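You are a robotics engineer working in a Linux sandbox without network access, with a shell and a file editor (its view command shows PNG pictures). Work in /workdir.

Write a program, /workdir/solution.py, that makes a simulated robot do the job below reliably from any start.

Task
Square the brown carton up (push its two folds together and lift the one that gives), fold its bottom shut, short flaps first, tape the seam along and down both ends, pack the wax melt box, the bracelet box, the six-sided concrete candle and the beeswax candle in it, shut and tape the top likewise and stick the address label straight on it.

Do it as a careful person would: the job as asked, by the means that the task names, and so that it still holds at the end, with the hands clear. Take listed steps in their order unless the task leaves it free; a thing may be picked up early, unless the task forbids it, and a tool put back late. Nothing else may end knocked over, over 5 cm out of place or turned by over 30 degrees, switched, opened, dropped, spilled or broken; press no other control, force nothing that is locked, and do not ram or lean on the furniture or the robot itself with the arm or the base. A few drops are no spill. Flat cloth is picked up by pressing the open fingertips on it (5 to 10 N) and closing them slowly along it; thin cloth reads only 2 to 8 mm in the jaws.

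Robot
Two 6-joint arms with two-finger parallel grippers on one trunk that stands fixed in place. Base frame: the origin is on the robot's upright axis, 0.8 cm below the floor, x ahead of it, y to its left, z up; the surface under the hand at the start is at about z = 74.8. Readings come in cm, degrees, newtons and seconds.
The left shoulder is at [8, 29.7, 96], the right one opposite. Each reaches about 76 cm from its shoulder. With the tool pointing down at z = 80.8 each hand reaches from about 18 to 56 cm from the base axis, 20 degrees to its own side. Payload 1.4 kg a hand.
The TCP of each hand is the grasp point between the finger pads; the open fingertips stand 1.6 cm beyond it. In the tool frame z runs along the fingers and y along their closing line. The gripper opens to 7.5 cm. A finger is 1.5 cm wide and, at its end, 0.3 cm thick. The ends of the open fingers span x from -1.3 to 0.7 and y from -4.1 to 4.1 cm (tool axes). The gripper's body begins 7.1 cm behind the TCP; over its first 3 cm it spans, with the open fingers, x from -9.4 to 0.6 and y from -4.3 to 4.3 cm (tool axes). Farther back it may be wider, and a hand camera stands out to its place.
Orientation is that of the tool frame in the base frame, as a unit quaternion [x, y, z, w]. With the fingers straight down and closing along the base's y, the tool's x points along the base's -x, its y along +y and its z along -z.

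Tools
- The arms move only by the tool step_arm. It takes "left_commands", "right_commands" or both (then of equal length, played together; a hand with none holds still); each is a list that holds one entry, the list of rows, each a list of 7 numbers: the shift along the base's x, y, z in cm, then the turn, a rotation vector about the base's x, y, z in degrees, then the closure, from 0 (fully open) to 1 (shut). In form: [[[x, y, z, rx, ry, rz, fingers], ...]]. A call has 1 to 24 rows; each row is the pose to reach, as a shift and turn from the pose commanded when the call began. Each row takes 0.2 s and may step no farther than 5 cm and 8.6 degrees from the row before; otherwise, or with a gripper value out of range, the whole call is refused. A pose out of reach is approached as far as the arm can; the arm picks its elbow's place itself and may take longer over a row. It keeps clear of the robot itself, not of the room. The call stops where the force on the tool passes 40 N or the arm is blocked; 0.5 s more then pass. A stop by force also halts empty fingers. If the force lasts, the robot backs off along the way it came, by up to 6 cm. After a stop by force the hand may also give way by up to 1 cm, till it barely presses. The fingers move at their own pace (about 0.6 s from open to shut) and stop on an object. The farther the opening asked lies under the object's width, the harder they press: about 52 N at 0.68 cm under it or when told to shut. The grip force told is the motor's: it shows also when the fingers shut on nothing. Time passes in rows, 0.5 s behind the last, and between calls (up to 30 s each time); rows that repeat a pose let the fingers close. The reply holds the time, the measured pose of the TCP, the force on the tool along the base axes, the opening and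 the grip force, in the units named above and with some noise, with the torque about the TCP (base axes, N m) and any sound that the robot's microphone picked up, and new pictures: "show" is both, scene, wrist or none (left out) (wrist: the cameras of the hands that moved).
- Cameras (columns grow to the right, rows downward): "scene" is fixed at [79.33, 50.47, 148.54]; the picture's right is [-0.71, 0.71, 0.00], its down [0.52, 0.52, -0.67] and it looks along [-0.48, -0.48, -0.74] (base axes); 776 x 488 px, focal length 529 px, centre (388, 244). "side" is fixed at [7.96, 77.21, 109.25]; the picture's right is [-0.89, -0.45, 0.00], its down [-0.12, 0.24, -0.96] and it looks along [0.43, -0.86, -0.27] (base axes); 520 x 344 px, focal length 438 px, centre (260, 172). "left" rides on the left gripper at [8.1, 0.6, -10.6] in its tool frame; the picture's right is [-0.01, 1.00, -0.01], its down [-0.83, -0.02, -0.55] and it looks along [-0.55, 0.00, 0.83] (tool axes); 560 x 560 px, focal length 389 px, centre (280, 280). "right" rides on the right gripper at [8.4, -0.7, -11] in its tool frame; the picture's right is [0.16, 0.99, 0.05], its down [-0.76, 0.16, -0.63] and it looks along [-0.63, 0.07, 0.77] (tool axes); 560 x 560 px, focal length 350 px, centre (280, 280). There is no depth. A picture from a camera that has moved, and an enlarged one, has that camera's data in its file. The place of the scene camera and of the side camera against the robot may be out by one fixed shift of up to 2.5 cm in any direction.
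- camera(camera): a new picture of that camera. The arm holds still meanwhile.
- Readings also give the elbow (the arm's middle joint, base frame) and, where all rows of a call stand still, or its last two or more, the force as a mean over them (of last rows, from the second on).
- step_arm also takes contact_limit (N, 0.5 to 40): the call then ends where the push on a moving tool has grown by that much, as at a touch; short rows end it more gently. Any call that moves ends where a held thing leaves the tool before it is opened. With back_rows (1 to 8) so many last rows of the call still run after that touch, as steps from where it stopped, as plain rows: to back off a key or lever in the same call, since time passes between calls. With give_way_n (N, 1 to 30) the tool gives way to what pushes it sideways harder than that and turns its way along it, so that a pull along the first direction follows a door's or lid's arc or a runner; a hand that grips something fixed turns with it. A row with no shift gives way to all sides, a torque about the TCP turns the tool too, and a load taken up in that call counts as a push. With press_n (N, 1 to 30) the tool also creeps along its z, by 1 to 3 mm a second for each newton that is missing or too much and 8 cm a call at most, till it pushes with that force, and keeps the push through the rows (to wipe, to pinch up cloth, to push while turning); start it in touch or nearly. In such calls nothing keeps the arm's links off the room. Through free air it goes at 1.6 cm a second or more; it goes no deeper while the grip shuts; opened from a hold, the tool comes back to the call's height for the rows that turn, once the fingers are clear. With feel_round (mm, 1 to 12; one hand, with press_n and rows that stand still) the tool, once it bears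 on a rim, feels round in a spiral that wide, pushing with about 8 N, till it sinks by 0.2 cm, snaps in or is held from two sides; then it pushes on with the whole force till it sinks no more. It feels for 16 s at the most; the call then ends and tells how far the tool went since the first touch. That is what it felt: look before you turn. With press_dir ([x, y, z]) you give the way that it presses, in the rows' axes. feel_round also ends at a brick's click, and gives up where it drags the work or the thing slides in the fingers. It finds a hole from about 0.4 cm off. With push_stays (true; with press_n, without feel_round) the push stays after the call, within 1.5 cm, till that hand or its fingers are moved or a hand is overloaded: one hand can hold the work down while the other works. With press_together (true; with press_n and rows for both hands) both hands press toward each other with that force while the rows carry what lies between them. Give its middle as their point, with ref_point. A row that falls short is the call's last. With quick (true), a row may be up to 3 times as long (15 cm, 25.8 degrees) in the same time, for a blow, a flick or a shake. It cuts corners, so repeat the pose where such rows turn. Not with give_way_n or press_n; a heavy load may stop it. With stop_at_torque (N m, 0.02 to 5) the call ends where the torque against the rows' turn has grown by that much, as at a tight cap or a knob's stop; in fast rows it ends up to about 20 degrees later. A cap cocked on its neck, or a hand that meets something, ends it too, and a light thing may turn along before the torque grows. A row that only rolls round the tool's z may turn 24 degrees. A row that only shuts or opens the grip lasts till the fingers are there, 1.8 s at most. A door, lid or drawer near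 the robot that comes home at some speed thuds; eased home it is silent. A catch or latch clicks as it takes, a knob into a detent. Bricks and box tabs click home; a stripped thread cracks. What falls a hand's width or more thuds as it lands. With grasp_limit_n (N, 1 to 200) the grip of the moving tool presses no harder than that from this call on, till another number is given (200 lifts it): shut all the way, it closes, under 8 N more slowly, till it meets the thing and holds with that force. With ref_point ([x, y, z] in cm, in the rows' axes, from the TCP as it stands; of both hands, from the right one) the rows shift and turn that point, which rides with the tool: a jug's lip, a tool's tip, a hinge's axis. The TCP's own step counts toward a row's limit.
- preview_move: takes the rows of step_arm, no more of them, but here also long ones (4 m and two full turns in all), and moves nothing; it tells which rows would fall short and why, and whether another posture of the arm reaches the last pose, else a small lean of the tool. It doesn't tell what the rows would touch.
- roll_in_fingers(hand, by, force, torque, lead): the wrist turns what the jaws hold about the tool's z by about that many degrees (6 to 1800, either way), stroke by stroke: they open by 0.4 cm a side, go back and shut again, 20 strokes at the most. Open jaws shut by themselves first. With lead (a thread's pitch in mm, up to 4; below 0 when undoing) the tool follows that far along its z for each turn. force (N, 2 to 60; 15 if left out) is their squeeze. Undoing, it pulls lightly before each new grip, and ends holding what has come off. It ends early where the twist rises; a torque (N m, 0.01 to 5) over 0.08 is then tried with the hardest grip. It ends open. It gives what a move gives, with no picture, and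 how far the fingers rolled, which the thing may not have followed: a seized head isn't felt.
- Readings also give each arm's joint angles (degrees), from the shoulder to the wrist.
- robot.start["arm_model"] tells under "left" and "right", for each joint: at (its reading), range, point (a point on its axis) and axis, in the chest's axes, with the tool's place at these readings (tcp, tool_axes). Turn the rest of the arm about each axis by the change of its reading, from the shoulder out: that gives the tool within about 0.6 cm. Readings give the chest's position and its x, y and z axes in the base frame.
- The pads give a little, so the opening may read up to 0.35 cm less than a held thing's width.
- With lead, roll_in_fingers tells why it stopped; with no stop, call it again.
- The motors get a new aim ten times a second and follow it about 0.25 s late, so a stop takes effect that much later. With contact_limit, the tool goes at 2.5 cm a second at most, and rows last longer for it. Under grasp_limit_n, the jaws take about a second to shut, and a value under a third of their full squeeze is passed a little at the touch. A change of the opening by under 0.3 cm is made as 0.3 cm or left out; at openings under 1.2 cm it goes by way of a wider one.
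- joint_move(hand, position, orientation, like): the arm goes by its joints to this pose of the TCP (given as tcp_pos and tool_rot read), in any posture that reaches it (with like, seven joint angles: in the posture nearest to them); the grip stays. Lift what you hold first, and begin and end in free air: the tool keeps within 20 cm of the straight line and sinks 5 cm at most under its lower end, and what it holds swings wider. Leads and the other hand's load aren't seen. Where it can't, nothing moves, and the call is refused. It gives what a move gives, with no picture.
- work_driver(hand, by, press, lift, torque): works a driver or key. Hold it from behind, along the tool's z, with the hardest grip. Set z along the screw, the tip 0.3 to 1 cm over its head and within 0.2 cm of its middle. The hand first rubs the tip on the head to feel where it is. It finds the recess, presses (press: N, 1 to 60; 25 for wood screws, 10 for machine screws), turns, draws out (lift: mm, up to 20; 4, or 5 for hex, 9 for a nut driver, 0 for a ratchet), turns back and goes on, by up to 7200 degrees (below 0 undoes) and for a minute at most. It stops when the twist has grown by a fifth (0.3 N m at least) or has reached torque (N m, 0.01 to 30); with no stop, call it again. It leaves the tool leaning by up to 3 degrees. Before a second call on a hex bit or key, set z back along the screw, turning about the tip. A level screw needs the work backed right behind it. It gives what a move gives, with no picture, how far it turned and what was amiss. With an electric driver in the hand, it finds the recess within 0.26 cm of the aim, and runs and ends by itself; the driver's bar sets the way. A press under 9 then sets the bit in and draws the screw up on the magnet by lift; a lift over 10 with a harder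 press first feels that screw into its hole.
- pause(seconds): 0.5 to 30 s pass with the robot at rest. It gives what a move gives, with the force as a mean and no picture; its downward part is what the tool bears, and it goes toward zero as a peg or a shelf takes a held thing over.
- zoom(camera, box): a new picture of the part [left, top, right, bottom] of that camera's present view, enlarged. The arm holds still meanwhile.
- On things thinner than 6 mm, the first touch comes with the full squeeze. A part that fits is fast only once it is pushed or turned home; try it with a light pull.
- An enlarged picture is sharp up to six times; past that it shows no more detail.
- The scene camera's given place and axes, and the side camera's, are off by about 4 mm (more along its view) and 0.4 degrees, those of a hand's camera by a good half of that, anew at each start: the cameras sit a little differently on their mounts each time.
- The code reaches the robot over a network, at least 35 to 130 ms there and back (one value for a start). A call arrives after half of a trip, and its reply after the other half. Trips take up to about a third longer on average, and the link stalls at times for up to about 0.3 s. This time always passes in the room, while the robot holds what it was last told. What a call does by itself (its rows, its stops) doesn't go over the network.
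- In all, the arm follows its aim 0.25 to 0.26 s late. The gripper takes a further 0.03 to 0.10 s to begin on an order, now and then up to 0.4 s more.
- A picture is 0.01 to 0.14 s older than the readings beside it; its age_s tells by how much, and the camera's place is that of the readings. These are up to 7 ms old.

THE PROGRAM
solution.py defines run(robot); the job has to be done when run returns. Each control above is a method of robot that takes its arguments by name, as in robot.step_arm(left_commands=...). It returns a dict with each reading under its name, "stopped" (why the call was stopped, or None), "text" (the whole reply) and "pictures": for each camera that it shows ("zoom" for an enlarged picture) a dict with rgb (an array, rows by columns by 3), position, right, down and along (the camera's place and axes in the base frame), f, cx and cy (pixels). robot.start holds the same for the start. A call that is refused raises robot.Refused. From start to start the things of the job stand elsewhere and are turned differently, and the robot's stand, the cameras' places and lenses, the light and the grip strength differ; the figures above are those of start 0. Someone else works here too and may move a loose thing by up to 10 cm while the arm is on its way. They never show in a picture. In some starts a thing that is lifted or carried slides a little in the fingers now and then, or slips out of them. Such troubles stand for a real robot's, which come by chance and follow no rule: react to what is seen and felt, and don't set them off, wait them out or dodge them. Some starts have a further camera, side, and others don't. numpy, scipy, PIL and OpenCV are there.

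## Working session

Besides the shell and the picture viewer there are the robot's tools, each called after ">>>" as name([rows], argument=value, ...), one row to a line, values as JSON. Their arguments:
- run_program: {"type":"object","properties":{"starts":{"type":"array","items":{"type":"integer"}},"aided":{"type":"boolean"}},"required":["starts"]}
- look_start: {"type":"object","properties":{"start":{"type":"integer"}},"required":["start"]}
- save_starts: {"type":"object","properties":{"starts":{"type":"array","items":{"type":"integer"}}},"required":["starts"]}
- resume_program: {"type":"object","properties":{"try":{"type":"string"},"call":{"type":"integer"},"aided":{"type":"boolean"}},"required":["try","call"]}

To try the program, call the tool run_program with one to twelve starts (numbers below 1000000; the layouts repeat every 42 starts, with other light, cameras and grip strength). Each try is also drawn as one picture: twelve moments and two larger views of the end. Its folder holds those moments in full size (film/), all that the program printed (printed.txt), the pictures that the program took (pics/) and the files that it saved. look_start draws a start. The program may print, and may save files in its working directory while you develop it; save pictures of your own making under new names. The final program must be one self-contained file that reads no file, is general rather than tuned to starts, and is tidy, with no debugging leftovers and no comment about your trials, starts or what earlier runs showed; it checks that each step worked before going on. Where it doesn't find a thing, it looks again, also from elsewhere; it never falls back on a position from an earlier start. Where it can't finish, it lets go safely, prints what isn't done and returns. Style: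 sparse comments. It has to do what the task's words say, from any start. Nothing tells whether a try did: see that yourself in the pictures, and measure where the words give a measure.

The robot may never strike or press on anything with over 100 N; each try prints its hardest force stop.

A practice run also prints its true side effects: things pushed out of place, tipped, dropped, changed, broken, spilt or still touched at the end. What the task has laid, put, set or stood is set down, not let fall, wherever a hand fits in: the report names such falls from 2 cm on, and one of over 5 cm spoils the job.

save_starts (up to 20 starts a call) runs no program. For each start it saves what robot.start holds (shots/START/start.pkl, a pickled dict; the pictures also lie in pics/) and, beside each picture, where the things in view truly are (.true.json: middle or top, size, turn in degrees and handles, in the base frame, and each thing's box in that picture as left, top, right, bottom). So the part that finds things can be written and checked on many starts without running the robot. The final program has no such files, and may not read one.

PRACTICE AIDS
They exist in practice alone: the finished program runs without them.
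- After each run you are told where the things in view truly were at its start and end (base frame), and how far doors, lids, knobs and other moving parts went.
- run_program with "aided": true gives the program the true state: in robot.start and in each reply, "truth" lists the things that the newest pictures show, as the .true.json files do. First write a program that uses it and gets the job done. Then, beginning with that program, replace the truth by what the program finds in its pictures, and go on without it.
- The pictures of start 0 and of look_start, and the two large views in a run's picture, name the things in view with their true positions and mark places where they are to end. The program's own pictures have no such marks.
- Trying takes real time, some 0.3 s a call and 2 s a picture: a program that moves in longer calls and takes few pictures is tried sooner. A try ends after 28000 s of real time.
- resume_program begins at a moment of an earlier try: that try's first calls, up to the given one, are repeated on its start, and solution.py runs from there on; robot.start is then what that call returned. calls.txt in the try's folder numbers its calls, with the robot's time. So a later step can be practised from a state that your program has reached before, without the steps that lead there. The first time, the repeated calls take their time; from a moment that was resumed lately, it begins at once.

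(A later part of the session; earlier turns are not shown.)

```bash
cd /workdir; cat src/d_rig.py src/f_goods.py
```

```text
# ---------------------------------------------------------------- the robot

# How far the truth may lie from the readings: joint zeros, base shift, base tilt, camera shift, camera turn.
ARM_ERROR = vec(.6, .6, .8, 2.2, 1.5, 2.5, .7, .7, .7, .4, .4, .4, .25, .25, .4, .25, .25, .25)
SCENE_ERROR = vec(1.4, 1.4, 1.4, .4, .4, .4)
VIEW_SPREAD = vec(.15, .15, .15, .3, .3, .3)
Order = namedtuple('Order', 'p R grip')


def lack(value, wanted):
    """A cost that is 0 where the value is ample and 3 where it is nil."""
    return 3 * np.maximum(0, 1 - value / wanted) ** 2


def told_place(picture):
    return vec(picture['position']), np.column_stack([picture[key] for key in ('right', 'down', 'along')])


class Arm:
    """Translates between true poses on one side and readings and orders on the other."""

    def __init__(self, hand, start):
        self.hand, self.side = hand, 1 if hand == 'left' else -1
        self.error = 0 * ARM_ERROR
        self.read(start)
        p, R = self.told
        self.order, self.adrift = Order(p, R, 0), False
        eye, axes = told_place(start['pictures'][hand])
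        self.mount = (eye - p) @ R, R.T @ axes
        self.let_go()

    def read(self, reply):
        hand = self.hand
        self.told = vec(reply[hand + '_tcp_pos']), Rotation.from_quat(reply[hand + '_tool_rot']).as_matrix()
        self.q = inverse(self.side, *self.told)
        self.width, self.force = reply[hand + '_grip_width'], vec(reply[hand + '_contact_force'])

    def carry(self, shape, weight=0.):
        p, R = self.pose()
        self.load, self.weight = (corners(shape) - p) @ R, weight

    def let_go(self):
        self.load, self.weight = np.zeros((0, 3)), 0.

    def true(self, points):
        return (points - shoulder(self.side)) @ turn(-self.error[9:12]) + shoulder(self.side) + self.error[6:9]

    def pose(self, q=None):
        p, R, _ = skeleton(self.side, (self.q if q is None else q) + self.error[:6])
        return self.true(p), turn(self.error[9:12]) @ R

    def point(self, by=TIP, q=None):
        p, R = self.pose(q)
        return p + R @ by

    def camera(self, q=None):
        p, R = self.pose(q)
        offset, axes = twisted(self.mount, self.error[12:])
        return p + R @ offset, R @ axes

    def joints(self, point, R, by=TIP):
        """The joint readings at which the tool's point `by` truly is at the given point."""
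        tilt, base = turn(self.error[9:12]), shoulder(self.side)
        return inverse(self.side, (point - R @ by - base - self.error[6:9]) @ tilt + base, tilt.T @ R) - self.error[:6]

    def at(self, q, grip=None):
        return Order(*skeleton(self.side, np.clip(q, JOINT_LOW - 3.5, JOINT_HIGH + 3.5))[:2], grip)

    def to(self, point, R, grip=None, force=ZERO, by=TIP):
        """The order under which the soft joints bear the load and push with the force at that pose."""
        q = self.joints(point, R, by)
        nudged = q + np.degrees(1e-4) * np.eye(6)
        torque = (self.point(by, nudged) - self.point(by, q)) @ force
        if self.weight:
            middle = self.load.mean(0)
            torque += (self.point(middle, nudged) - self.point(middle, q))[:, 2] * self.weight
        return self.at(q + 1e4 * torque / JOINT_STIFFNESS, grip)

    def shifted(self, shift, grip=None):
        return Order(self.order.p + shift, self.order.R, grip)

    def balls(self, q=None, opening=None):
        """Spheres that cover the load, hand and arm; the last six are the upper arm."""
        p, R, (motor, knuckle, elbow, root) = skeleton(self.side, (self.q if q is None else q) + self.error[:6])
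        local = np.vstack([np.pad(self.load, ((0, 0), (0, 1))), hand_balls(self.width if opening is None else opening)])
        links = [motor, *np.linspace(knuckle, elbow, 7), *np.linspace(elbow, root, 7)[1:]]
        centres = np.concatenate([p[..., None, :] + local[:, :3] @ np.swapaxes(R, -1, -2), np.stack(links, -2)], -2)
        return self.true(centres), np.r_[local[:, 3], [4.4] * len(links)]


class Rig:
    """Moves both arms clear of the obstacles and takes pictures."""

    BODY = [cuboid(-20, 14, -42, 42, 60, 91), column(-3, 0, 6, 91, 170, 6)]

    def __init__(self, robot, obstacles):
        self.robot, self.obstacles = robot, obstacles
        self.left, self.right = self.arms = [Arm(hand, robot.start) for hand in ('left', 'right')]
        self.scene_picture, self.scene_error = robot.start['pictures']['scene'], 0 * SCENE_ERROR
        self.random, self.heard = np.random.default_rng(0), ''

    def other(self, arm):
        return self.right if arm is self.left else self.left

    def call(self, tool, **arguments):
        reply = getattr(self.robot, tool)(**arguments)
        for arm in self.arms:
            if arm.hand + '_tcp_pos' in reply:
                arm.read(reply)
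        self.heard += str(reply.get('heard', ''))
        return reply

    def wait(self, seconds):
        self.call('pause', seconds=seconds)

    def move(self, paths, speed=3., swing=7., rest=1, **options):
        """Plays the arms' lists of orders together, at so many cm and degrees a row."""
        rows = {arm: [arm.order] for arm in paths}
        for goals in zip(*paths.values()):
            legs = [(own, own[-1], goal, turn_of(goal.R @ own[-1].R.T)) for own, goal in zip(rows.values(), goals)]
            count = 1 + int(max(max(norm(b.p - a.p) / speed, norm(w) / swing) for _, a, b, w in legs))
            for own, a, b, w in legs:
                own += [Order(a.p + f * (b.p - a.p), turn(f * w) @ a.R, a.grip if b.grip is None else b.grip)
                        for f in np.arange(1, count + 1) / count]
        rows = {arm: own[1:] + own[-1:] * rest for arm, own in rows.items()}
        while any(rows.values()):
            reply = self.call('step_arm', **options, **{
                arm.hand + '_commands': [[np.r_[p - arm.order.p, turn_of(R @ arm.order.R.T), grip].tolist()
                                          for p, R, grip in own[:24]]] for arm, own in rows.items()})
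            stop = reply['stopped'] or next((f'{key}: {reply[key]}' for key in reply if 'out of reach' in key), None)
            for arm, own in rows.items():
                arm.order = Order(*arm.told, own[:24][-1].grip) if stop else own[:24][-1]
                arm.adrift |= bool(stop) or 'press_n' in options
            if stop and 'left the tool' in stop and not any(len(arm.load) for arm in rows):
                done = int(re.search(r'row (\d+)', stop)[1]) - 1
                return self.move({arm: own[done:] for arm, own in rows.items()}, speed, swing, 0, **options)
            if stop:
                raise Failed(stop)
            rows = {arm: own[24:] for arm, own in rows.items()}

    def grip(self, arm, closure, force=200):
        self.move({arm: [arm.shifted(ZERO, closure)]}, rest=0, grasp_limit_n=force)

    def gap(self, arm, q, opening=None, shape=None, alone=False):
        """Clearance of one or many postures from the obstacles and the other arm."""
        centres, radii = arm.balls(q, opening)
        gap = clearance(centres[..., :-6, :], radii[:-6], self.BODY + (self.obstacles() if shape is None else shape))
        if alone:
            return gap
        others, sizes = self.other(arm).balls()
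        gaps = np.full(centres.shape[:-1], 99.)
        near = ((centres > others.min(0) - 13) & (centres < others.max(0) + 13)).all(-1)
        gaps[near] = (cdist(centres[near], others) - sizes).min(1)
        return np.minimum(gap, (gaps - radii).min(-1) - 2)

    def choose(self, series, cost, room=2.5, **options):
        """Index and flaw of the best of many series of postures: cheap, clear of things, off the joints' ends."""
        series = {arm: q.reshape(len(cost), -1, 6) for arm, q in series.items()}
        flaw = sum(lack(margin(q).min(1), 10) for q in series.values())
        best, total = None, np.inf
        for batch in np.array_split(np.argsort(cost + flaw), 1 + len(cost) // 60):
            if (cost + flaw)[batch[0]] >= total:
                break
            for arm, q in series.items():
                flaw[batch] += lack(self.gap(arm, q[batch], **options).min(1), room)
            k = batch[np.argmin((cost + flaw)[batch])]
            if (cost + flaw)[k] < total:
                best, total = k, (cost + flaw)[k]
        return best, flaw[best]

    def route(self, arm, start, goal, opening):
        """Postures from start to goal, by a roadmap whose links are checked as they are needed."""
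        ends, weights = vec(start, goal), vec(1, 1, 1, .6, .6, .4)
        tight = self.gap(arm, ends, opening)

        def shortfall(q):
            need = np.minimum((tight + .1 * cdist(q * weights, ends * weights)).min(1), 3) - .5
            return np.maximum(0, need - self.gap(arm, q, opening))

        p, R = arm.pose(ends)
        nodes = [arm.joints(p + up * Z - back * R[..., 2], R, ZERO) for up in (0, 5, 12) for back in (0, 5, 12)][1:]
        nodes += [middle + self.random.normal(0, size, (8, 6)) / weights
                  for middle in (start, goal, ends.mean(0)) for size in (8, 18, 35)]
        nodes = np.vstack(nodes)
        nodes = np.vstack([ends, nodes[(margin(nodes) > 3) & (shortfall(nodes) == 0)]])
        lengths = cdist(nodes * weights, nodes * weights)
        costs, lacks = lengths + 10, {}
        while True:
            before = shortest_path(costs, indices=1, return_predecessors=True)[1]
            way = [0]
            while way[-1] != 1:
                way.append(before[way[-1]])
            links = [tuple(sorted(link)) for link in zip(way, way[1:])]
            if all(link in lacks for link in links):
                if max(lacks[link] for link in links) > 2.2:
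                    raise Failed(f'no free way for the {arm.hand} arm')
                return nodes[way]
            for i, j in set(links) - set(lacks):
                lacks[i, j] = shortfall(np.linspace(nodes[i], nodes[j], 3 + int(lengths[i, j] / 3))).max()
                costs[i, j] = costs[j, i] = costs[i, j] + 200 * lacks[i, j]

    def travel(self, arm, order, pace=1.):
        """Takes the arm through free air to the order."""
        if arm.adrift:
            self.call('joint_move', hand=arm.hand, position=arm.order.p.tolist(),
                      orientation=Rotation.from_matrix(arm.order.R).as_quat().tolist())
            arm.adrift = False
        opening = arm.width if order.grip is None else max(arm.width, 7.5 * (1 - order.grip))
        way = self.route(arm, inverse(arm.side, *arm.order[:2]), inverse(arm.side, *order[:2]), opening)
        orders = []
        for a, b in zip(way, way[1:]):
            p, R, _ = skeleton(arm.side, np.linspace(a, b, 11))
            rate = max(norm(np.diff(p, axis=0), axis=1).max() / 4.4, norm(turn_of(R[1:] @ R[:-1].mT), axis=1).max() / 8)
            orders += [arm.at(q, order.grip) for q in np.linspace(a, b, 2 + int(10 * rate / pace))]
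        self.move({arm: orders[1:]}, 4.8, 8.4)

    def stand_by(self, arm):
        """Puts the hand up at its own side, out of the other one's way."""
        order = arm.to(vec(28, 42 * arm.side, 101), leaning(25, 30 * arm.side, 30 * arm.side))
        if norm(order.p - arm.order.p) > 2:
            self.travel(arm, order)

    def masks(self, riding=None):
        result = []
        for arm in self.arms:
            centres, radii = (values[len(arm.load):] for values in arm.balls())
            result.append((centres, radii * 1.3 + .1 if arm is riding else radii + .6))
        return result

    def view(self, arm):
        picture = self.call('camera', camera=arm.hand)['pictures'][arm.hand]
        view, q = View(picture, arm.camera(), VIEW_SPREAD, self.masks(arm)), arm.q
        view.locate = lambda: arm.camera(q)
        return view

    def scene(self, target, radius):
        """The scene camera's view of a ball round the target."""
        whole = self.scene_picture

        def locate():
            return twisted(told_place(whole), self.scene_error)

        d = (target - locate()[0]) @ locate()[1]
        size = vec(whole['rgb'].shape[1::-1])
        half = size / 2 * np.clip(2 * radius * whole['f'] / d[2] / size[1], .2, 1)
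        middle = np.clip(size / 2 + whole['f'] * d[:2] / d[2], half, size - half)
        box = np.r_[middle - half, middle + half].round().astype(int).tolist()
        view = View(self.call('zoom', camera='scene', box=box)['pictures']['zoom'], locate(),
                    vec(.3, .3, .3, .05, .05, .05), self.masks())
        view.locate = locate
        return view

    def look(self, arm, target, distance=32., slope=55., bearing=None, unlike=()):
        """A hand camera's view of the target, from about that far, that steeply and along that bearing."""
        count = 4000
        far, steep = distance * self.random.uniform(.75, 1.5, count), slope + self.random.uniform(-25, 25, count)
        ahead = heading(target - shoulder(arm.side)) + self.random.normal(0, 70, count)
        sight = toward(ahead) * cos(steep)[:, None] - np.outer(sin(steep), Z)
        eyes = target - far[:, None] * sight
        R = frame(sight, self.random.normal(size=(count, 3))) @ turn(-13 * X) @ arm.mount[1].T
        q = arm.joints(eyes, R, arm.mount[0])
        cost = norm(q - arm.q, axis=1) / 70 + (4 * np.log(far / distance)) ** 2 + ((steep - slope) / 20) ** 2
        if bearing is not None:
            cost += (wrap(ahead - bearing) / 35) ** 2
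        for earlier in unlike:
            cost += 6 * np.exp(-norm(q - earlier, axis=1) / 70)
        centres, radii = self.other(arm).balls()
        along = np.clip(sight @ (target - centres).T, 8, far[:, None])
        beside = norm(target - centres - along[..., None] * sight[:, None], axis=2) - radii
        cost += np.maximum(0, 7 - beside.min(1)) / 2
        best, flaw = self.choose({arm: q}, cost, room=4)
        if flaw > 2:
            raise Failed(f'the {arm.hand} camera finds no viewpoint')
        self.travel(arm, arm.at(q[best]))
        return self.view(arm)


# ---------------------------------------------------------------- handling

PAD = vec(-.3, 0, 1)
Aim = namedtuple('Aim', 'point R grip force by', defaults=(None, ZERO, TIP))


def closure(opening):
    return float(np.clip(1 - opening / 7.5, 0, 1))


def seen_from_base(site, aim):
    """An aim that is given at a site (x, y, z and yaw), or at many sites."""
    S = spin(site[..., 3])
    return aim._replace(point=site[..., :3] + dot(S, aim.point[..., None, :]), R=S @ aim.R, force=S @ aim.force)


def postures(arm, sites, aims):
    aims = [seen_from_base(sites, aim) for aim in aims]
    return np.stack([arm.joints(aim.point, aim.R, aim.by) for aim in aims], -2)


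def above(aim, height, back=0.):
    return aim._replace(point=aim.point + height * Z - back * aim.R[..., 2], force=ZERO)


def grasp_on(item, tilt, roll, cant=0., along=0.):
    cant, along = (vec(value)[..., None] * toward(roll) for value in (cant, along))
    return Aim(item.hold + along, turn(cant) @ leaning(tilt, roll, roll), by=PAD)


def dots(shape):
    """Points round the solids' ends."""
    return np.vstack([np.linspace(solid, np.roll(solid, 1, 1), 5).reshape(-1, 3) for solid in shape])


class Handler(Bench):
    """Picks things up and sets them down."""

    def go(self, arm, site, aim, pace=1.):
        self.rig.travel(arm, arm.to(*seen_from_base(site, aim)), pace)

    def play(self, site, paths, speed=1., **options):
        self.rig.move({arm: [arm.to(*seen_from_base(site, aim)) for aim in aims] for arm, aims in paths.items()},
                      speed, **options)

    def settle(self, arm, site, aim, tolerance=.2):
        """Makes up for the arm's lag, and returns the site as it then has to be ordered."""
        wanted, site = seen_from_base(site, aim).point, site[:4].copy()
        for _ in range(3):
            lag = wanted - arm.point(aim.by)
            if norm(lag) < tolerance:
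                break
            site[:3] += .8 * np.clip(lag, -1, 1)
            self.play(site, {arm: [aim]})
        return site

    def take(self, arm, thing, widths, force, weight=0.):
        opened = arm.order.grip
        self.rig.grip(arm, 1, force)
        if not widths[0] < arm.width < widths[1]:
            self.rig.grip(arm, opened)
            raise Failed(f'the {thing.name} is not in the fingers')
        arm.carry(thing.shape, weight)
        thing.held = arm

    def release(self, thing, site, opening):
        arm, thing.held = thing.held, None
        thing.x[:4] = site[:4]
        arm.let_go()
        self.rig.grip(arm, closure(opening))

    def arm_for(self, item):
        return self.left if item.side > 0 else self.right

    def pick(self, item, plan):
        """Lifts the item by the grasp that the plan returns first."""
        arm = self.arm_for(item)
        for _ in range(8):
            views = self.find(arm, item)
            chosen, planned = plan(), item.x
            if chosen is None:
                continue
            grasp = chosen[0]
            self.go(arm, item.x, above(grasp, 5.5)._replace(grip=closure(max(item.width + 2, 5))))
            views.append(self.rig.view(arm))
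            if self.recognise(item, views[-1:]) and norm(item.x[:2] - planned[:2]) < 1:
                self.recognise(item, views)
                self.play(item.x, {arm: [above(grasp, 3.5), grasp]}, contact_limit=22)
                self.take(arm, item, item.width + vec(-.7, .6), item.squeeze, item.weight)
                item.grasp = grasp
                self.play(item.x, {arm: [above(grasp, 6)]}, 1.5)
                return chosen
        raise Failed(f'the {item.name} could not be picked up')

    def in_hand(self, item, grasp):
        """The grasp as the hand's camera shows it, since things slide in the fingers."""
        arm = item.held
        views = [self.rig.view(arm)] + ([self.rig.scene(arm.point(), 20)] if item is self.gun else [])
        R = arm.pose()[1] @ grasp.R.T
        origin = arm.point(PAD) - R @ grasp.point
        sliding = frame(Z, grasp.R[:, 1])

        def model(x):
            return placed(item.model(np.r_[np.zeros(6), item.x[6]]), *(R @ part for part in slid(x)))

        def slid(x):
            S = turn(sliding @ x[3:])
            return origin @ R + sliding @ x[:3] + grasp.point - S @ grasp.point, S

        guesses = [vec(0, 0, 0, 0, pitch, 0) for pitch in (0, -12, 12)]
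        found = best_fit(model, guesses, (.6, .15, .6, 1, 5, 1), views, window=.7, slack=.3)
        log('inhand', item.name, round(found.evidence, 2), found.x.round(1), miss(item, np.r_[R @ slid(found.x)[0], 0, 0, 0, item.x[6]]))
        if found.evidence < .4:
            return grasp
        shift, S = slid(found.x)
        return grasp._replace(point=(grasp.point + origin @ R - shift) @ S, R=S.T @ grasp.R)

    def put(self, item, site, grasp):
        arm = item.held
        self.go(arm, site, above(grasp, 5), .7)
        grasp = self.in_hand(item, grasp)
        self.play(site, {arm: [above(grasp, .1)]})
        self.release(item, site, max(item.width + 2, 5))
        self.play(site, {arm: [above(grasp, 5.5)]}, 2)

    def room_for(self, item, sites, zone):
        """The gap between the item, at each of the sites, and those points of the zone that are low enough."""
        low = zone[zone[:, 2] < self.level + item.height + 1, :2]
        centres = seen_from_base(sites[..., None, :], Aim(item.discs, np.eye(3))).point[..., :2]
        return (KDTree(low).query(centres)[0] - item.discs[:, 2]).min(-1)

    def awkward(self, item, sites):
        """How hard it is to take the item from the sites in the grasp that the work with it needs."""
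        roll = np.arange(0, 360, max(item.period, 60))
        flaws = lack(margin(postures(self.arm_for(item), sites, [grasp_on(item, item.tilt, r) for r in roll])), 15)
        return np.minimum(flaws.min(-1), 3 + 9 * (item is self.gun)) + np.minimum(flaws, 3).mean(-1) / 5

    def card_behind(self, item):
        """The instruction card's room, cut back as far as the item shows it to be free."""
        ahead = toward(self.table[3])
        return placed(self.fixed[1:], max(0, ((corners(item.shape) - self.table[:3]) @ ahead).max() - 41) * ahead, np.eye(3))

    def plan_shift(self, item, zone):
        """A grasp, the grasp as it sets the item down, and a handy site outside the zone."""
        arm, others = self.arm_for(item), self.screens(item, self.carton)
        sites = np.stack(grid(range(22, 68, 2), item.side * np.arange(10, 70, 2), [self.level + item.foot], range(0, 360, 15)), -1)
        centres = seen_from_base(sites[:, None], Aim(item.discs, np.eye(3))).point
        price = (2 * lack(self.room_for(item, sites, zone), 3)
                 + 2 * lack(self.room_for(item, sites, dots(others) * (X + Y)), 5)
                 + 4 * lack((self.inset(centres) - item.discs[:, 2]).min(1), 2) + self.awkward(item, sites) / 2)
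        handy = np.argsort(price + self.rig.random.uniform(0, .8, len(price)))[:400]
        roll, tilt, cant = grid(range(0, 360, item.period), range(-15, 56, 5), (-10, 0, 10) if item.period == 180 else [0])
        up = grasp_on(item, tilt, roll, cant)
        q = postures(arm, item.x, [up, above(up, 6)])
        cost = ((tilt - item.tilt) / 50) ** 2 + abs(cant) / 10
        easy = np.argsort(cost + lack(margin(q).min(1), 10) + lack(self.rig.gap(arm, q, 7, others).min(1), 1))[:12]
        k, g = (values.astype(int) for values in grid(handy, easy))
        down = grasp_on(item, tilt[g], roll[g])
        q = np.concatenate([q[g], postures(arm, sites[k], [down, above(down, 5.5)])], 1)
        cost = cost[g] + price[k] + norm(q[:, 0] - q[:, 2], axis=1) / 300
        best, flaw = self.rig.choose({arm: q}, cost, 1, opening=7, shape=others + self.card_behind(item))
        k, g = k[best], g[best]
        log('shift', item.name, sites[k], 'flaw %.1f price %.1f' % (flaw, price[k]), margin(q[best]).round(), tilt[g], cant[g])
        if flaw > 2.5 and item is not self.gun:
            return self.coax(item)
        return grasp_on(item, tilt[g], roll[g], cant[g]), grasp_on(item, tilt[g], roll[g]), sites[k]

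    def shift(self, item, zone):
        _, down, site = self.pick(item, lambda: self.plan_shift(item, zone))
        self.put(item, site, down)

    def coax(self, good):
        """Draws a good that can't be gripped where it lies nearer with a fingertip."""
        arm, length, width = self.left, good.length, good.width
        way, offset, tilt, direction, roll = grid(range(0, 360, min(good.period, 90)), (-.25, 0, .25), range(0, 61, 10),
                                                  range(-60, 61, 20), range(-90, 91, 30))
        outward = heading(good.x[:3] - shoulder(1)) - good.x[3]
        ends = (way % 180 == 0) & (good.period > 60)
        if good.period <= 60:
            way = way + 90
        side = toward(way + 90) * (offset * np.where(ends, width, length))[:, None]
        touch = toward(way) * np.where(ends, length, width)[:, None] / 2 + side + 1.3 * Z
        R = leaning(tilt, outward + direction, outward + direction + roll)
        aims = [Aim(touch + toward(way) * out + up * Z, R, 1) for out, up in ((3.2, 4), (3.2, 0), (-2.5, 0), (-1.5, 5))]
        turning = (good.period > 60) * ~ends * offset * np.sign(sin(2 * outward))
        cost = 4 * (1 - cos(way - outward)) + (tilt / 60) ** 2 + (roll / 90) ** 2 + abs(offset) - 4 * turning
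        best, flaw = self.rig.choose({arm: postures(arm, good.x, aims)}, cost, 1, opening=0,
                                     shape=self.screens(good, self.carton) + self.fixed[:1] + self.card_behind(good))
        log('coax', flaw, way[best], offset[best], tilt[best], direction[best], roll[best], outward)
        if flaw > 3:
            raise Failed(f'the {good.name} is out of reach')
        aims = [Aim(aim.point[best], R[best], 1) for aim in aims]
        self.go(arm, good.x, aims[0])
        self.play(good.x, {arm: aims[1:]}, .7)
```

```bash
cd /workdir; cat src/h_tape.py src/i_pack.py src/y_run.py
```

```text
# ---------------------------------------------------------------- taping and turning over

END = LONG / 2 + BOARD + ROLLER_RADIUS
# Roller along the seam and above the top, the gun's pitch, push outward and downward, the gun's yaw.
TAPE_START = ((END + 2.5, 3, 37), (END + 2.5, -1.2, 45, 0, 0, -8), (END + 1.5, -3.1, 53, 0, 0, -9))
TAPE_FAR_END = ((END + .3, -3.3, 56, -7, 0, -9), (END + .3, -1.5, 56, -7, 0, -9))
TAPE_FAR_EDGE = ((END, .1, 52, -7, -1, -6), (END - .4, .9, 49, -6, 0, -3), (END - 2, 1.2, 46, -5.5, 3))
TAPE_TOP = tuple((x, ROLLER_RADIUS - .3, pitch, -pull, 6) for x, pitch, pull in (
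    (8, 45, 4.5), (6, 45, 4.5), (6, 45, 1), (2, 43, 4.5), (-2, 40, 4.5), (-5.5, 33, 4.5), (-9, 27, 4.5), (-9, 27, 1)))
TAPE_NEAR_EDGE = ((-10.3, .9, 25, -3, 4), (-END, .6, 25, -2, 1), (-END - .1, -.4, 25))
TAPE_NEAR_END = ((-END + .3, -.8, 25, 6, 1), (-END + .3, -2.6, 25, 7.5, 2), (-END + .3, -5.1, 25, 7.5, 3))
TAPE_CUT = ((-END + .6, -5.1, 40, 7.5, 2), (-END + .8, -5, 50, 7, 2), (-END + .4, -5, 58, 6, 3))
TAPE_OFF = ((-15.5, -5, 52),)


def roll_tape(grasp, top, stages):
    """Aims for the gun's roller on the lengthwise carton."""
    def aim(x, z, pitch, outward=0, down=0, yaw=0):
        G = spin(yaw) @ turn(pitch * Y) @ turn(90 * X)
        return Aim(vec(x, 0, top + z), G @ grasp.R, None, vec(outward, 0, -down), PAD + (ROLLER - grasp.point) @ grasp.R)

    return [aim(*stage) for stage in stages]


class Taper(Folder):
    def taping_site(self, rim):
        sites = self.sites(np.arange(42, 54), np.arange(-7, 4), range(18, 40, 3))
        aims = {self.left: [push_left_flap(rim, -2, .5), back_wall(rim, 2.5), push_left_flap(rim, 5.6, 0, 0, 25)],
                self.right: [pinch_right_flap(rim), push_right_flap(rim, .4, 4.8),
                             *roll_tape(grasp_on(self.gun, self.gun.tilt, 0), rim, TAPE_START + TAPE_NEAR_EDGE + TAPE_OFF)]}
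        cost = norm((sites - vec(47, -2, self.level, 28)) / vec(10, 10, 1, 20), axis=1)
        return self.choose_site(sites, cost, .85 * FOOTPRINT, aims, [self.gun])

    def tape(self):
        """Up the far end, along the seam and down the near end, while the left hand holds the carton."""
        rig, gun, left, right = self.rig, self.gun, self.left, self.right
        grasp, = self.pick(gun, lambda: [grasp_on(gun, gun.tilt, 0)])
        site, rim = self.carton.x, rim_height(self.carton.x)
        hold, track = partial(push_left_flap, rim + .1), site[:4].copy()

        def roll(stages, face=ZERO, speed=.6):
            """Keeps to the seam, and takes the face that the roller presses on to be where it is felt."""
            for aim in roll_tape(grasp, rim + BOARD, stages):
                self.play(track, {right: [aim]}, speed, swing=3)
                S = spin(site[3])
                off = (right.point(aim.by) - site[:3]) @ S - aim.point
                shift = (track - site[:4])[:3] @ S * (1 - face) + .8 * off * face - .6 * off * Y
                track[:3] = site[:3] + S @ np.clip(shift, -1.2, 1.2)
                log('roller', *roller_state(self, grasp), shift.round(1))

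        self.go(right, site, roll_tape(grasp, rim + BOARD, TAPE_START)[0], .7)
        grasp = self.in_hand(gun, grasp)
        rig.heard = ''
        roll(TAPE_START, speed=1)
        self.play(self.seat, {left: [hold(-2.4, -.5, 18, ahead=2)]})
        roll(TAPE_FAR_END, X)
        roll(TAPE_FAR_EDGE)
        roll(TAPE_TOP[:3], Z)
        self.play(self.seat, {left: [hold(-2.4, .6, 2), hold(-2, 1.5)]}, 1.5)
        self.play(site, {left: [hold(5.6, 1.5, 0, 60, -1), hold(5.6, 0, 12, 60, -1)]}, 1.5)
        roll(TAPE_TOP[3:], Z)
        self.play(site, {left: [hold(5.6, 1.5, 0, 60, -1), hold(5.6, 1.5, 0, 25, 0), hold(5.6, -.3, 15, 25, 0)]})
        roll(TAPE_NEAR_EDGE)
        roll(TAPE_NEAR_END, X)
        roll(TAPE_CUT)
        roll(TAPE_OFF, speed=1.5)
        self.play(site, {left: [hold(5.6, 2, 0, 25, 0), hold(13, 6, 0, 25, 0)]}, 2)
        self.put(gun, gun.x[:4], grasp)

    def side_grip(self, arm, stages):
        """Closed fingertips against a long wall, turned so that the arm gets through all the stages."""
        azimuth, dip, roll = grid(range(-32, 33, 8), (8, 14, 20), range(0, 360, 12))
        z = toward(azimuth - 90 * arm.side) * cos(dip)[:, None] - np.outer(sin(dip), Z)
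        R = frame(z, Z) @ spin(roll)

        def aims(R):
            return [seen_from_base(site, Aim(vec(x, arm.side * (SHORT / 2 + .4 + out), height), R, 1, -arm.side * push * Y))
                    for site, x, height, out, push in stages]

        best, flaw = self.rig.choose({arm: postures(arm, np.zeros(4), aims(R))}, (azimuth ** 2 + dip ** 2) / 500, 2,
                                     opening=0, shape=self.obstacles(self.carton), alone=True)
        log('side', flaw, azimuth[best], dip[best], roll[best], margin(postures(arm, np.zeros(4), aims(R[best]))).round())
        return aims(R[best])

    def turn_over(self):
        """Lifts the carton between two fingertips near its open end, so that it swings over."""
        carton, arms = self.carton, self.rig.arms
        self.watch(*arms)
        now = carton.x[:4]
        goal = vec(43, 0, self.level, 10)
        goal[0] += max(0, 1.5 - self.inset(upright([FOOTPRINT], goal)[0]).min())
        stages = [(now, -2.5, 9.5, 3.5, 0), (now, -2.5, 8.4, 1.5, 0), (now, -2.5, 8.4, 0, 0), (now, -2.5, 8.4, 0, 7)]
        stages += [(goal, x, height, 0, 7) for x, height in
                   ((-2.5, 8.6), (-2.5, 19), (-7, 18.5), (-3, 16.5), (1, 14.5), (2, 12), (2.5, 9.3))]
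        stages += [(goal, 2.5, 9.3, 0, 0), (goal, 2.5, 10, 3.5, 0)]
        paths = {arm: self.side_grip(arm, stages) for arm in arms}
        for arm in arms:
            self.go(arm, np.zeros(4), paths[arm][0])
        for first, last, speed in ((1, 4, .5), (4, 5, .8), (5, 6, .8), (6, 9, .8), (9, 11, .8), (11, 13, .8)):
            self.play(np.zeros(4), {arm: path[first:last] for arm, path in paths.items()}, speed, rest=3)
        carton.x = np.r_[goal, 90, 0, 0, 0, 0, 90]
        self.watch(*arms)


# ---------------------------------------------------------------- packing and labelling

FLOOR = 2 * BOARD
SPREAD_FLAP = ((15, 0, 5.5), (0, 0, 5.5), (-20, 2, 5.5), (-45, 4, 5.3), (-70, 5, 5), (-95, 6, 4.5), (-110, 7, 4.3))
LABEL_SPOT = vec(-1, -3, 0)


def canted(good, grasp, rotvec):
    """The grasp as it sets the good down on one edge, which keeps the wrist off the long flaps."""
    S = turn(rotvec)
    return grasp._replace(point=dot(S, grasp.point[..., None, :]) + good.width / 2 * sin(norm(rotvec, axis=-1))[..., None] * Z,
                          R=S @ grasp.R)


def pinch_label(azimuth, dip, flip):
    """Level jaws on the free end of the label, at the corner that they come from."""
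    z = toward(azimuth) * cos(dip)[..., None] - np.multiply.outer(sin(dip), Z)
    point = -5.6 * X - np.multiply.outer(np.clip(azimuth / 13, -2.6, 2.6), Y)
    return Aim(point, frame(z, np.multiply.outer(flip, Z)), by=ZERO)


def lay_label(grasp, dip, top, height):
    return grasp._replace(point=grasp.point + LABEL_SPOT + (top + height) * Z, R=turn(np.multiply.outer(18 - dip, Y)) @ grasp.R)


def press_label(top, x, z, down=0.):
    return Aim(LABEL_SPOT + vec(x, 0, top + z), leaning(35, -70, -70), 1, -down * Z)


class Packer(Taper):
    def packing_site(self):
        sites = self.sites(range(36, 52), range(-4, 13), range(40, 86, 5))
        aims = {arm: [push_short_flap(arm.side, TALL, *stage) for stage in ((-110, 0, 4.3, -1), (-85, 0, 9.5), (100, 0, 4.3))]
                for arm in self.rig.arms}
        aims[self.right] += [pinch_right_flap(TALL), above(pinch_right_flap(TALL), 5)]
        aims[self.left] += [Aim(vec(5 * end, 0, z), leaning(-12, 90 + 90 * end, 90 + 90 * end)) for end in (-1, 1) for z in (2, 19)]
        cost = norm((sites - vec(44, 2, self.level, 45)) / vec(10, 10, 1, 30), axis=1)
        return self.choose_site(sites, cost, FOOTPRINT, aims)

    def open_top(self):
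        """Bends the short flaps outward, which leaves room for the hand."""
        carton, arms = self.carton, self.rig.arms
        self.carry(self.packing_site())

        def both(*stages):
            return {arm: [push_short_flap(arm.side, TALL, *stage, -1) for stage in stages] for arm in arms}

        for _ in range(3):
            for arm, (aim,) in both((20, 0, 10)).items():
                self.go(arm, carton.x, aim)
            self.play(carton.x, both(*SPREAD_FLAP), .7)
            self.rig.wait(6)
            self.play(carton.x, both((-80, 0, 4.5), (-40, 0, 6), (-20, 0, 10)), 1.5)
            carton.x[[NEAR_FLAP, FAR_FLAP]] = -60
            self.watch(*arms)
            if carton.x[[NEAR_FLAP, FAR_FLAP]].max() < -45:
                return
        raise Failed('the top flaps do not stay open')

    def slot(self, good):
        """The boxes go on each other at the far end, the concrete candle to the near end, the tall one between."""
        lower, upper, concrete, _ = self.goods
        furthest = LONG / 2 - .7 - good.length / 2
        if good is lower:
            return vec(furthest, 0, FLOOR)
        if good is upper:
            return vec(min(furthest, lower.packed[0] + .3), lower.packed[1], FLOOR + lower.height)
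        if good is concrete:
            return vec(-furthest, -.5, FLOOR)
        spots = np.stack(grid(np.arange(-5, 1, .2), [1.4], [FLOOR]), -1)
        gaps = [box.packed[0] - box.length / 2 - spots[:, 0] for box in (lower, upper)]
        return spots[np.min(gaps + [norm(spots - concrete.packed[:3], axis=1) - concrete.length / 2], 0).argmax()]

    def in_carton(self, slot):
        site = self.carton.x
        return np.concatenate([site[:3] + slot[..., :3] @ spin(site[3]).T, site[3] + slot[..., 3:]], -1)

    def plan_packing(self, good):
        """A grasp, the grasp once the good is lifted, the cant to set it down with, and its slot."""
        arm, box = self.left, good.period == 180
        tilts, alongs = grid(range(-25, 16, 5), np.linspace(0, .33, 4) * good.length if box else [0])
        rolls, cants = grid(range(0, 360, good.period), (0, -10, 10) if box else [0])
        up = grasp_on(good, *np.broadcast_arrays(tilts[:, None], rolls, cants, alongs[:, None]))
        q = postures(arm, good.x, [up, above(up, 6)])
        picks = lack(margin(q).min(-1), 10) + lack(self.rig.gap(arm, q, 7, self.screens(good)).min(-1), 1) + abs(cants) / 20
        g, way, x, y, lean = grid(range(len(tilts)), np.add.outer((0, 180), [0] if box else (0, -10, 10)), (0, -.3),
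                                  (0, -.5, .5, -1, 1), (0, -6, 6, -11, 11) if good.height < good.length else [0])
        g = g.astype(int)
        k, ideal = picks.argmin(1)[g], self.slot(good)
        slots = np.c_[ideal + np.c_[x * np.sign(ideal[0]), y, 0 * x], way - rolls[k]]
        leans = lean[:, None] * toward(rolls[k])
        down = canted(good, grasp_on(good, tilts[g], rolls[k], 0, alongs[g]), leans)
        q = postures(arm, self.in_carton(slots), [above(down, height) for height in (0, 4, 8, 12)])
        cost = picks.min(1)[g] + abs(x) + abs(y) / 4 + alongs[g] / 10 + abs(tilts[g]) / 100 + abs(lean) / 25
        best, flaw = self.rig.choose({arm: q}, cost, 1.3, opening=good.width + .6, shape=self.screens(good), alone=True)
        g, k = g[best], k[best]
        log('pack', good.name, slots[best], 'flaw %.1f pick %.1f' % (flaw, picks[g, k]), margin(q[best]).round(), self.rig.gap(arm, q[best], good.width + .6, self.screens(good), True), tilts[g], alongs[g], cants[k], lean[best])
        if picks[g, k] + flaw > 3 and not good.restaged:
            good.restaged = True
            return self.shift(good, np.vstack([self.work_zone(), dots(self.carton.shape) * (X + Y)]))
        return (*(grasp_on(good, tilts[g], rolls[k], cant, alongs[g]) for cant in (cants[k], 0)), leans[best], slots[best])

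    def follow_carton(self):
        for good in self.goods:
            if good.packed is not None:
                good.x[:4] = self.in_carton(good.packed)

    def pack_one(self, good):
        carton, arm = self.carton, self.left
        _, grasp, lean, slot = self.pick(good, lambda: self.plan_packing(good))
        for _ in range(3):
            before = carton.x
            self.go(arm, self.in_carton(slot), above(grasp, 12.5 - slot[2]), .7)
            self.watch()
            if norm((carton.x - before)[:2]) < 1:
                break
        grasp = canted(good, self.in_hand(good, grasp), lean)
        found = fit(standing_carton, carton.x, STANDING_SPREAD, [self.rig.view(arm)], .8, slack=.3)
        log('refine', found.evidence, found.x - carton.x, miss(carton, found.x))
        if found.evidence > .35:
            carton.x = found.x
        self.follow_carton()
        site, hover = self.in_carton(slot), above(grasp, 11.5 - slot[2])
        self.play(site, {arm: [hover]})
        track = self.settle(arm, site, hover)
        self.play(track, {arm: [above(grasp, .25)]}, contact_limit=22)
        self.release(good, site, good.width + 1)
        good.packed = slot
        self.play(track, {arm: [hover]}, 1.5)
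        if not self.recognise(good, [self.rig.view(arm), self.rig.look(arm, good.middle, 30, 75)], 3):
            raise Failed(f'the {good.name} is not where it was set down')
        good.packed = np.r_[(good.x[:3] - carton.x[:3]) @ spin(carton.x[3]), good.x[3] - carton.x[3]]
        log('packed', good.packed, slot)

    def pack(self):
        self.rig.stand_by(self.right)
        for good in self.goods:
            if good.packed is None:
                self.pack_one(good)
        self.things = [thing for thing in self.things if thing not in self.goods]

    def fold_top_short_flaps(self):
        self.watch(*self.rig.arms)
        if not any(self.bend_short_flaps(angle, 8) > 52 for angle in (100, 106, 110)):
            raise Failed('the short flaps do not stay folded')

    def plan_label(self, top):
        arm = self.right
        azimuth, dip, flip = grid(range(-50, 61, 5), (8, 12, 16, 22), (1, -1))
        grasp = pinch_label(azimuth, dip, flip)
        q = np.concatenate([postures(arm, self.feeder.x, [grasp, above(grasp, 0, 3.5), above(grasp, 8, 3)]),
                            postures(arm, self.carton.x, [above(lay_label(grasp, dip, top, 2.5), 0, back) for back in (0, 7)])], 1)
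        cost = abs(azimuth - 25) / 60 + abs(dip - 12) / 12 + lack(self.rig.gap(arm, q[:, :3], 2, self.carton.shape, True).min(1), 1.5)
        best, flaw = self.rig.choose({arm: q}, cost, 1.5, opening=2, shape=self.obstacles(self.feeder, self.carton), alone=True)
        log('label', flaw, azimuth[best], dip[best], flip[best], margin(q[best]).round(), self.rig.gap(arm, q[best], 2, self.carton.shape, True))
        return pinch_label(azimuth[best], dip[best], flip[best]), dip[best]

    def label(self):
        rig, feeder, left, right = self.rig, self.feeder, self.left, self.right
        self.watch(left)
        site, top = self.carton.x, rim_height(self.carton.x) + BOARD
        self.find(right, feeder)
        grasp, dip = self.plan_label(top)
        self.go(right, feeder.x, above(grasp, 0, 4)._replace(grip=closure(2)))
        track = self.settle(right, feeder.x, above(grasp, 0, 4))
        self.play(track, {right: [grasp]})
        rig.grip(right, 1, 20)
        self.play(track, {right: [above(grasp, 2, 1)]}, .5)
        self.play(track, {right: [above(grasp, 8, 3)]})
        right.carry(upright([cuboid(-4, 5.7, -3.8, 3.8, 4, 8)], feeder.x))
        lay, press = partial(lay_label, grasp, dip, top), partial(press_label, top)
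        self.go(right, site, lay(8), .6)
        track = self.settle(right, site, lay(8))
        self.play(track, {right: [lay(2.5)]}, .6)
        self.go(left, site, press(3, 5))
        self.play(site, {left: [press(3, 0), press(3, 0, 8), press(3, 2), press(0, 2)]}, .7)
        right.let_go()
        self.play(site, {left: [press(0, 0), press(0, 0, 12)], right: [lay(2.5)._replace(grip=.85)] * 2}, .7)
        self.play(site, {right: [above(lay(2.2), -1, 4), above(lay(2.2), 0, 7)]}, .6)
        self.play(site, {left: [press(0, 2), press(-4, 2), press(-4, 0), press(-4, 0, 10), press(-4, 5)]}, .7)
        rig.stand_by(right)
        self.watch(left)
        rig.stand_by(left)


# ---------------------------------------------------------------- the job

class Job(Packer):
    STEPS = ('survey', 'make_room', 'square', 'stand', 'fold_short_flaps', 'fold_long_flaps', 'tape', 'turn_over',
             'open_top', 'pack', 'fold_top_short_flaps', 'fold_long_flaps', 'tape', 'label')

    def back_off(self):
        """Frees both hands after a mishap."""
        rig = self.rig
        for thing in self.things:
            arm = thing.held
            if arm and (thing is self.carton or arm.width < thing.width - 1):
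                self.release(thing, np.r_[arm.point(arm.load.mean(0))[:2], thing.x[2:4]], 4)
        for arm in rig.arms:
            if rig.gap(arm, arm.q) < 2.5:
                p, R = arm.told
                rig.move({arm: [arm.at(inverse(arm.side, p - back * R[:, 2] + up * Z, R)) for back, up in ((0, 0), (2, 1), (3, 7))]}, 1.5)
        for thing in self.things:
            if thing.held:
                self.put(thing, thing.x, thing.grasp)

    def do(self, step):
        for attempt in range(3):
            try:
                if attempt:
                    self.back_off()
                    if step not in ('survey', 'make_room'):
                        self.watch_tube() if self.carton.model is lying_carton else self.watch(*self.rig.arms)
                return getattr(self, step)()
            except (Failed, self.rig.robot.Refused) as trouble:
                log('!!TROUBLE', trouble)
                if attempt == 2 or step == 'tape':
                    raise
```

```bash
cd /workdir; cat dev/h.py dev/b.sh dev/s.sh dev/l.sh dev/t.sh dev/ed.py; cat src/c_models.py
```

```text
# ================================================================ dev harness
import pickle, time, traceback, glob, os, sys
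np.set_printoptions(precision=2, suppress=True, linewidth=220)
cv2.setNumThreads(1)
DEV = dict(n=0, truth={}, seen={}, t=0.)
def log(*a):
    with open('log.txt', 'a') as f: print(f"{DEV['n']} {DEV['t']:.0f}s", *a, file=f)
def flaps():
    T = DEV['truth']; o = ''
    g = lambda n: '%.0f' % T['brown carton ' + n]['now'] if DEV['seen'].get('brown carton ' + n) == DEV['n'] else '-'
    if DEV['seen'].get('brown carton') == DEV['n']: c = T['brown carton']; o = f"C{c['centre']} y{c['yaw']:.0f} t{c['tilt']} "
    return o + 'w' + '/'.join(g(s + ' wall') for s in ('left', 'back')) + ''.join(' ' + k[0].upper() + ','.join(g(f'{s} {k} flap') for s in ('left', 'right', 'front', 'back')) for k in ('bottom', 'top'))
def miss(thing, x):
    n = {'concrete candle': 'six-sided concrete candle', 'tape gun': 'red tape gun', 'label': 'address label', 'carton': 'brown carton'}.get(thing.name, thing.name)
    t = DEV['truth'].get(n)
    if not t: return ''
    old = '' if DEV['seen'][n] == DEV['n'] else '(old)'
    c = vec(t['centre']); mine = corners(thing.model(x)[:1]).mean(0) if hasattr(thing, 'nominal') else x[:3]
    if thing.name == 'carton': mine = min((thing.model(x)[k].mean((0, 1)) for k in (0, 6)), key=lambda m: norm(m - c))
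    return f"ERR{old}{(mine - c).round(1)} {wrap(x[3] - t['yaw'], 30 if 'candle' in n else 90):.0f}" + (f" k{x[6] * thing.nominal[2] / t['size'][2]:.2f}" if hasattr(thing, 'nominal') else '')
def roller_state(j, grasp):
    x = j.carton.x; S = spin(x[3]); o = x[:3] + (rim_height(x) + BOARD) * Z; G = j.right.pose()[1] @ grasp.R.T
    g = DEV['truth']['red tape gun']; hv = vec(g['handles'][0]) - g['centre']; p = 191 - np.degrees(np.arctan2(hv[2], -np.hypot(*hv[:2])))
    true = g['centre'] + spin(g['yaw']) @ turn(p * Y) @ turn(90 * X) @ ROLLER
    c = DEV['truth']['brown carton']; yaw = x[3] + wrap(c['yaw'] - x[3], 180); T = spin(yaw); w = vec(c['centre'])
    oc = w - np.sign((w - x[:3]) @ S[:, 1]) * 7.675 * T[:, 1] + (TALL / 2 + BOARD) * Z
    return ((j.right.point(PAD + (ROLLER - grasp.point) @ grasp.R) - o) @ S).round(1), round(-np.degrees(np.arcsin(G[2, 0]))), 'true', ((true - oc) @ T).round(1), round(p), round(g['yaw'] - yaw), g['tilt'], 'f', push_estimate(j.right, PAD + (ROLLER - grasp.point) @ grasp.R, x[3])
def push_estimate(arm, by, yaw):
    nudged = arm.q + np.degrees(1e-4) * np.eye(6); J = (arm.point(by, nudged) - arm.point(by)) * 1e4
    tq = (inverse(arm.side, *arm.order[:2]) - arm.q) * JOINT_STIFFNESS
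    if arm.weight: m = arm.load.mean(0); tq -= (arm.point(m, nudged) - arm.point(m))[:, 2] * 1e4 * arm.weight
    w = 1 / vec(150, 150, 150, 15, 15, 15)
    return (np.linalg.lstsq(J * w[:, None], tq * w, rcond=None)[0] @ spin(yaw)).round().astype(int)
class Recorder:
    def __init__(s, robot): s.r, s.start, s.Refused = robot, robot.start, robot.Refused
    def __getattr__(s, tool):
        def call(**k):
            r = getattr(s.r, tool)(**k); DEV['n'] += 1; DEV['t'] = r.get('time_s', DEV['t'])
            for t in r.get('truth', []): DEV['truth'][t['name']] = t; DEV['seen'][t['name']] = DEV['n']
            slim = {**r, 'pictures': {c: {a: b for a, b in p.items() if a != 'rgb'} for c, p in r.get('pictures', {}).items()}}
            with open('rec.pkl', 'ab') as f: pickle.dump((DEV['n'], tool, k, slim), f)
            return r
        return call
_move = Rig.move
def logged_move(self, paths, *a, **k):
    fr = [f for f in traceback.extract_stack() if f.name not in ('logged_move', 'travel', 'grip', 'go', 'play')]
    where = f'{fr[-1].name}:{fr[-1].lineno}'; h = len(self.heard)
    try: _move(self, paths, *a, **k)
    except Failed as e: where += f' !!STOP {e}'; raise
    finally:
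        (c1, r1), (c2, r2) = (arm.balls() for arm in self.arms); gap = (cdist(c1, c2) - r2 - r1[:, None]).min()
        log(' ', where, *[f"{arm.hand[0].upper()}{arm.point().round(1)} F{arm.force.round().astype(int)} w{arm.width:.2f} m{min(margin(inverse(arm.side, *o[:2])) for o in paths[arm]):.0f}" for arm in paths], f'gap{gap:.1f}' if gap < 3 else '', flaps(), self.heard[h:])
Rig.move = logged_move
class Saver(pickle.Pickler):
    def persistent_id(s, o):
        if isinstance(o, Recorder): return 'robot'
        if callable(o) and globals().get(getattr(o, '__name__', '')) is o: return o.__name__
def load_job(file, robot):
    class Loader(pickle.Unpickler):
        def persistent_load(s, n): return robot if n == 'robot' else globals()[n]
    job, dev = Loader(open(file, 'rb')).load(); DEV.update(dev); return job
def run(robot):
    robot = Recorder(robot); first = 0; t0 = robot.start['time_s']
    if t0 > 1:
        for file in sorted(glob.glob('/workdir/runs/*/ck_*.pkl'), key=os.path.getmtime, reverse=True):
            _, k, n, t, x = os.path.basename(file)[:-4].split('_')
            if abs(float(t) - t0) < .3 and abs(float(x) - robot.start['left_tcp_pos'][0]) < .3: break
        else: raise SystemExit('no checkpoint at %s' % t0)
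        job, first = load_job(file, robot), int(k)
    else: job = Job(robot); pickle.dump(robot.start, open('start.pkl', 'wb'))
    for k, step in list(enumerate(Job.STEPS))[first:LAST + 1]:
        log('==', k, step)
        try: job.do(step) if hasattr(job, 'do') else getattr(job, step)()
        except Exception as e:
            log(traceback.format_exc()); print('FAILED', k, step, repr(e)[:200]); break
        job.rig.wait(.5)
        Saver(open(f"ck_{k + 1}_{DEV['n']}_{DEV['t']:.2f}_{job.left.told[0][0]:.2f}.pkl", 'wb')).dump((job, DEV))
    import resource
    print('cpu %.0f s, %.0f MB' % (time.process_time(), resource.getrusage(0).ru_maxrss / 1e3))
#!/bin/bash
# b.sh LAST : dev build; b.sh final : clean build
cd /workdir; cat src/[a-z]_*.py > solution.py
if [ "$1" = final ]; then sed -i '/^ *log(.*)$/d' solution.py; else cat dev/h.py $2 >> solution.py; echo "LAST = ${1:-99}" >> solution.py; fi
python3 -m py_compile solution.py; python3 -m pyflakes solution.py 2>/dev/null | grep -v "imported but\|redefinition"; wc -l solution.py
#!/bin/bash
# s.sh RUN : steps and troubles
for d in /workdir/runs/$1_start*; do echo -n "#${d##*start} "; grep "== \|TROUBLE\|Error" $d/log.txt | sed 's/ == / /; s/(the readings.*//; s/; the commanded.*//; s/stopped in row//; s/the force on the tool passed its limit at//' | awk '/TROUBLE|Error/{printf "[%s] ",$0;next}{printf "%s:%s@%s ",$3,$1,$2}'; echo; done
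#!/bin/bash
# l.sh RUN START FROMSTEP [TOSTEP] [width]
awk "/== $3 /{p=1} /== ${4:-99} /{p=0} p" /workdir/runs/$1_start$2/log.txt | grep -v "^  File\|^    \|^$\|Traceback" | sed 's/  */ /g; s/\[ /[/g; s/ \]/]/g; s/, /,/g' | cut -c1-${5:-210}
#!/bin/bash
/workdir/dev/l.sh $1 $2 $3 $4 300 | awk '/ roll:| tape:/{h=""; if($NF~/rip|snap/)h=$NF; for(i=1;i<=NF;i++){if($i~/^C\[/)c=$i" "$(i+1); if($i~/^T/)t=$i; if($i~/^m-?[0-9]/)m=$i; if($i~/^gap/)m=m" "$i}} / roller /{$2="";$3="";print $0,m,c,t,h} /STOP|Failed|watch|inhand/'
import glob
def _f(k): return glob.glob(f'/workdir/src/{k}_*.py')[0] if len(k)==1 else k
def sub(k,a,b,n=1):
    f=_f(k); s=open(f).read(); assert a in s,(f,a); open(f,'w').write(s.replace(a,b,n))
def cut(k,a,b,new):
    """replace from a up to (not including) b; b=None: to the end"""
    f=_f(k); s=open(f).read(); i=s.index(a); j=s.index(b,i+1) if b else len(s); open(f,'w').write(s[:i]+new+s[j:])


# ---------------------------------------------------------------- the things

LONG, SHORT, TALL, FLAP, BOARD = 21., 15., 10.6, 7.5, .35
FLAT = 2.1
TABLE_DEPTH, TABLE_WIDTH = 69.5, 119.5
ROLLER, ROLLER_RADIUS = vec(14.15, -5.05, 0), 1.2


def carton_panels(corner, upper, lower):
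    """The carton about its middle; flap angles go round from the +y wall, counter-clockwise."""
    skew = toward(corner) * SHORT / 2
    ring = vec(LONG / 2 * X + skew, -LONG / 2 * X + skew, -LONG / 2 * X - skew, LONG / 2 * X - skew)
    shape = []
    for k in range(4):
        start, run = ring[k], ring[(k + 1) % 4] - ring[k]
        along = unit(run)
        inward = np.cross(Z, along)
        rim = TALL / 2 - BOARD * (k % 2)
        shape.append(block(start - rim * Z, run, 2 * rim * Z, -BOARD * inward))
        for up, angle in ((Z, upper[k]), (-Z, lower[k])):
            out, normal = up * cos(angle) + inward * sin(angle), up * sin(angle) - inward * cos(angle)
            shape.append(block(start + rim * up + .25 * along, run - .5 * along, FLAP * out, BOARD * normal))
    return shape


def upright(shape, x):
    """Every model starts with the parameters x, y, z and yaw."""
    return placed(shape, x[:3], spin(x[3]))


def attitude(x):
    return Rotation.from_euler('ZYX', x[3:6], degrees=True).as_matrix()


def rigid(parts, x):
    """Goes on with pitch, roll and scale."""
    return placed(parts, x[:3], attitude(x) * x[6])


def lying_carton(x):
    """By the wall that it lies on, heading from the left fold to the right one, and its corner angle."""
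    middle = BOARD * Z + SHORT / 2 * vec(cos(x[4]), 0, sin(x[4]))
    return upright(placed(carton_panels(x[4], [0] * 4, [0] * 4), middle, turn(90 * X)), x)


def rim_height(x):
    return TALL + FLAP * cos(x[9]) + BOARD * sin(x[9])


def standing_carton(x):
    """Goes on with the corner angle, the four upper flaps and the lower ones."""
    return upright(carton_panels(x[4], x[5:9], [x[9]] * 4), x[:4] + vec(0, 0, rim_height(x) - TALL / 2, 0))


def label_shape(x):
    return upright([cuboid(-5.7, 5.7, -3.8, 3.8, -.03, 0), cuboid(4.25, 5.7, -3.8, 3.8, 0, .01)], x)


def feeder_shape(x):
    return upright([cuboid(-2.4, 8.3, -5.87, 5.87, -7.4, -.25)], x) + label_shape(x)


def table_shape(x):
    return upright([cuboid(0, TABLE_DEPTH, -TABLE_WIDTH / 2, TABLE_WIDTH / 2, -.05, 0)], x)


def furniture_shape(x):
    """The table, and the room that the instruction card at its back may take."""
    return upright([cuboid(0, TABLE_DEPTH, -TABLE_WIDTH / 2, TABLE_WIDTH / 2, -20, 0),
                    prism(vec([45, -40, 0], [68, -40, 0], [68, -40, 29], [58, -40, 29]), 80 * Y)], x)


def box_parts(length, width, height):
    a, b = length / 2, width / 2
    return [cuboid(-a, a, -b, b, 0, height), cuboid(-.88 * a, .88 * a, -.82 * b, .82 * b, height, height + .01)]


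def hex_parts(length, width, height):
    return [column(0, 0, length / 2, 0, height, 6), column(0, 0, .415 * width, height, height + .01, 6)]


def pillar_parts(_, width, height):
    return [column(0, 0, width / 2, 0, height, 16)]


GUN_PARTS = [column(3.7, .87, 5.36, -2.45, 2.35, 24), column(3.7, .87, 3.68, 2.4, 2.45, 20),
             column(3.7, .87, 1.5, 2.7, 2.75, 10), column(*ROLLER[:2], ROLLER_RADIUS, -2.4, 2.5, 10),
             cuboid(-15.1, -2.3, -2.9, -.92, -1.58, 1.25)]
```

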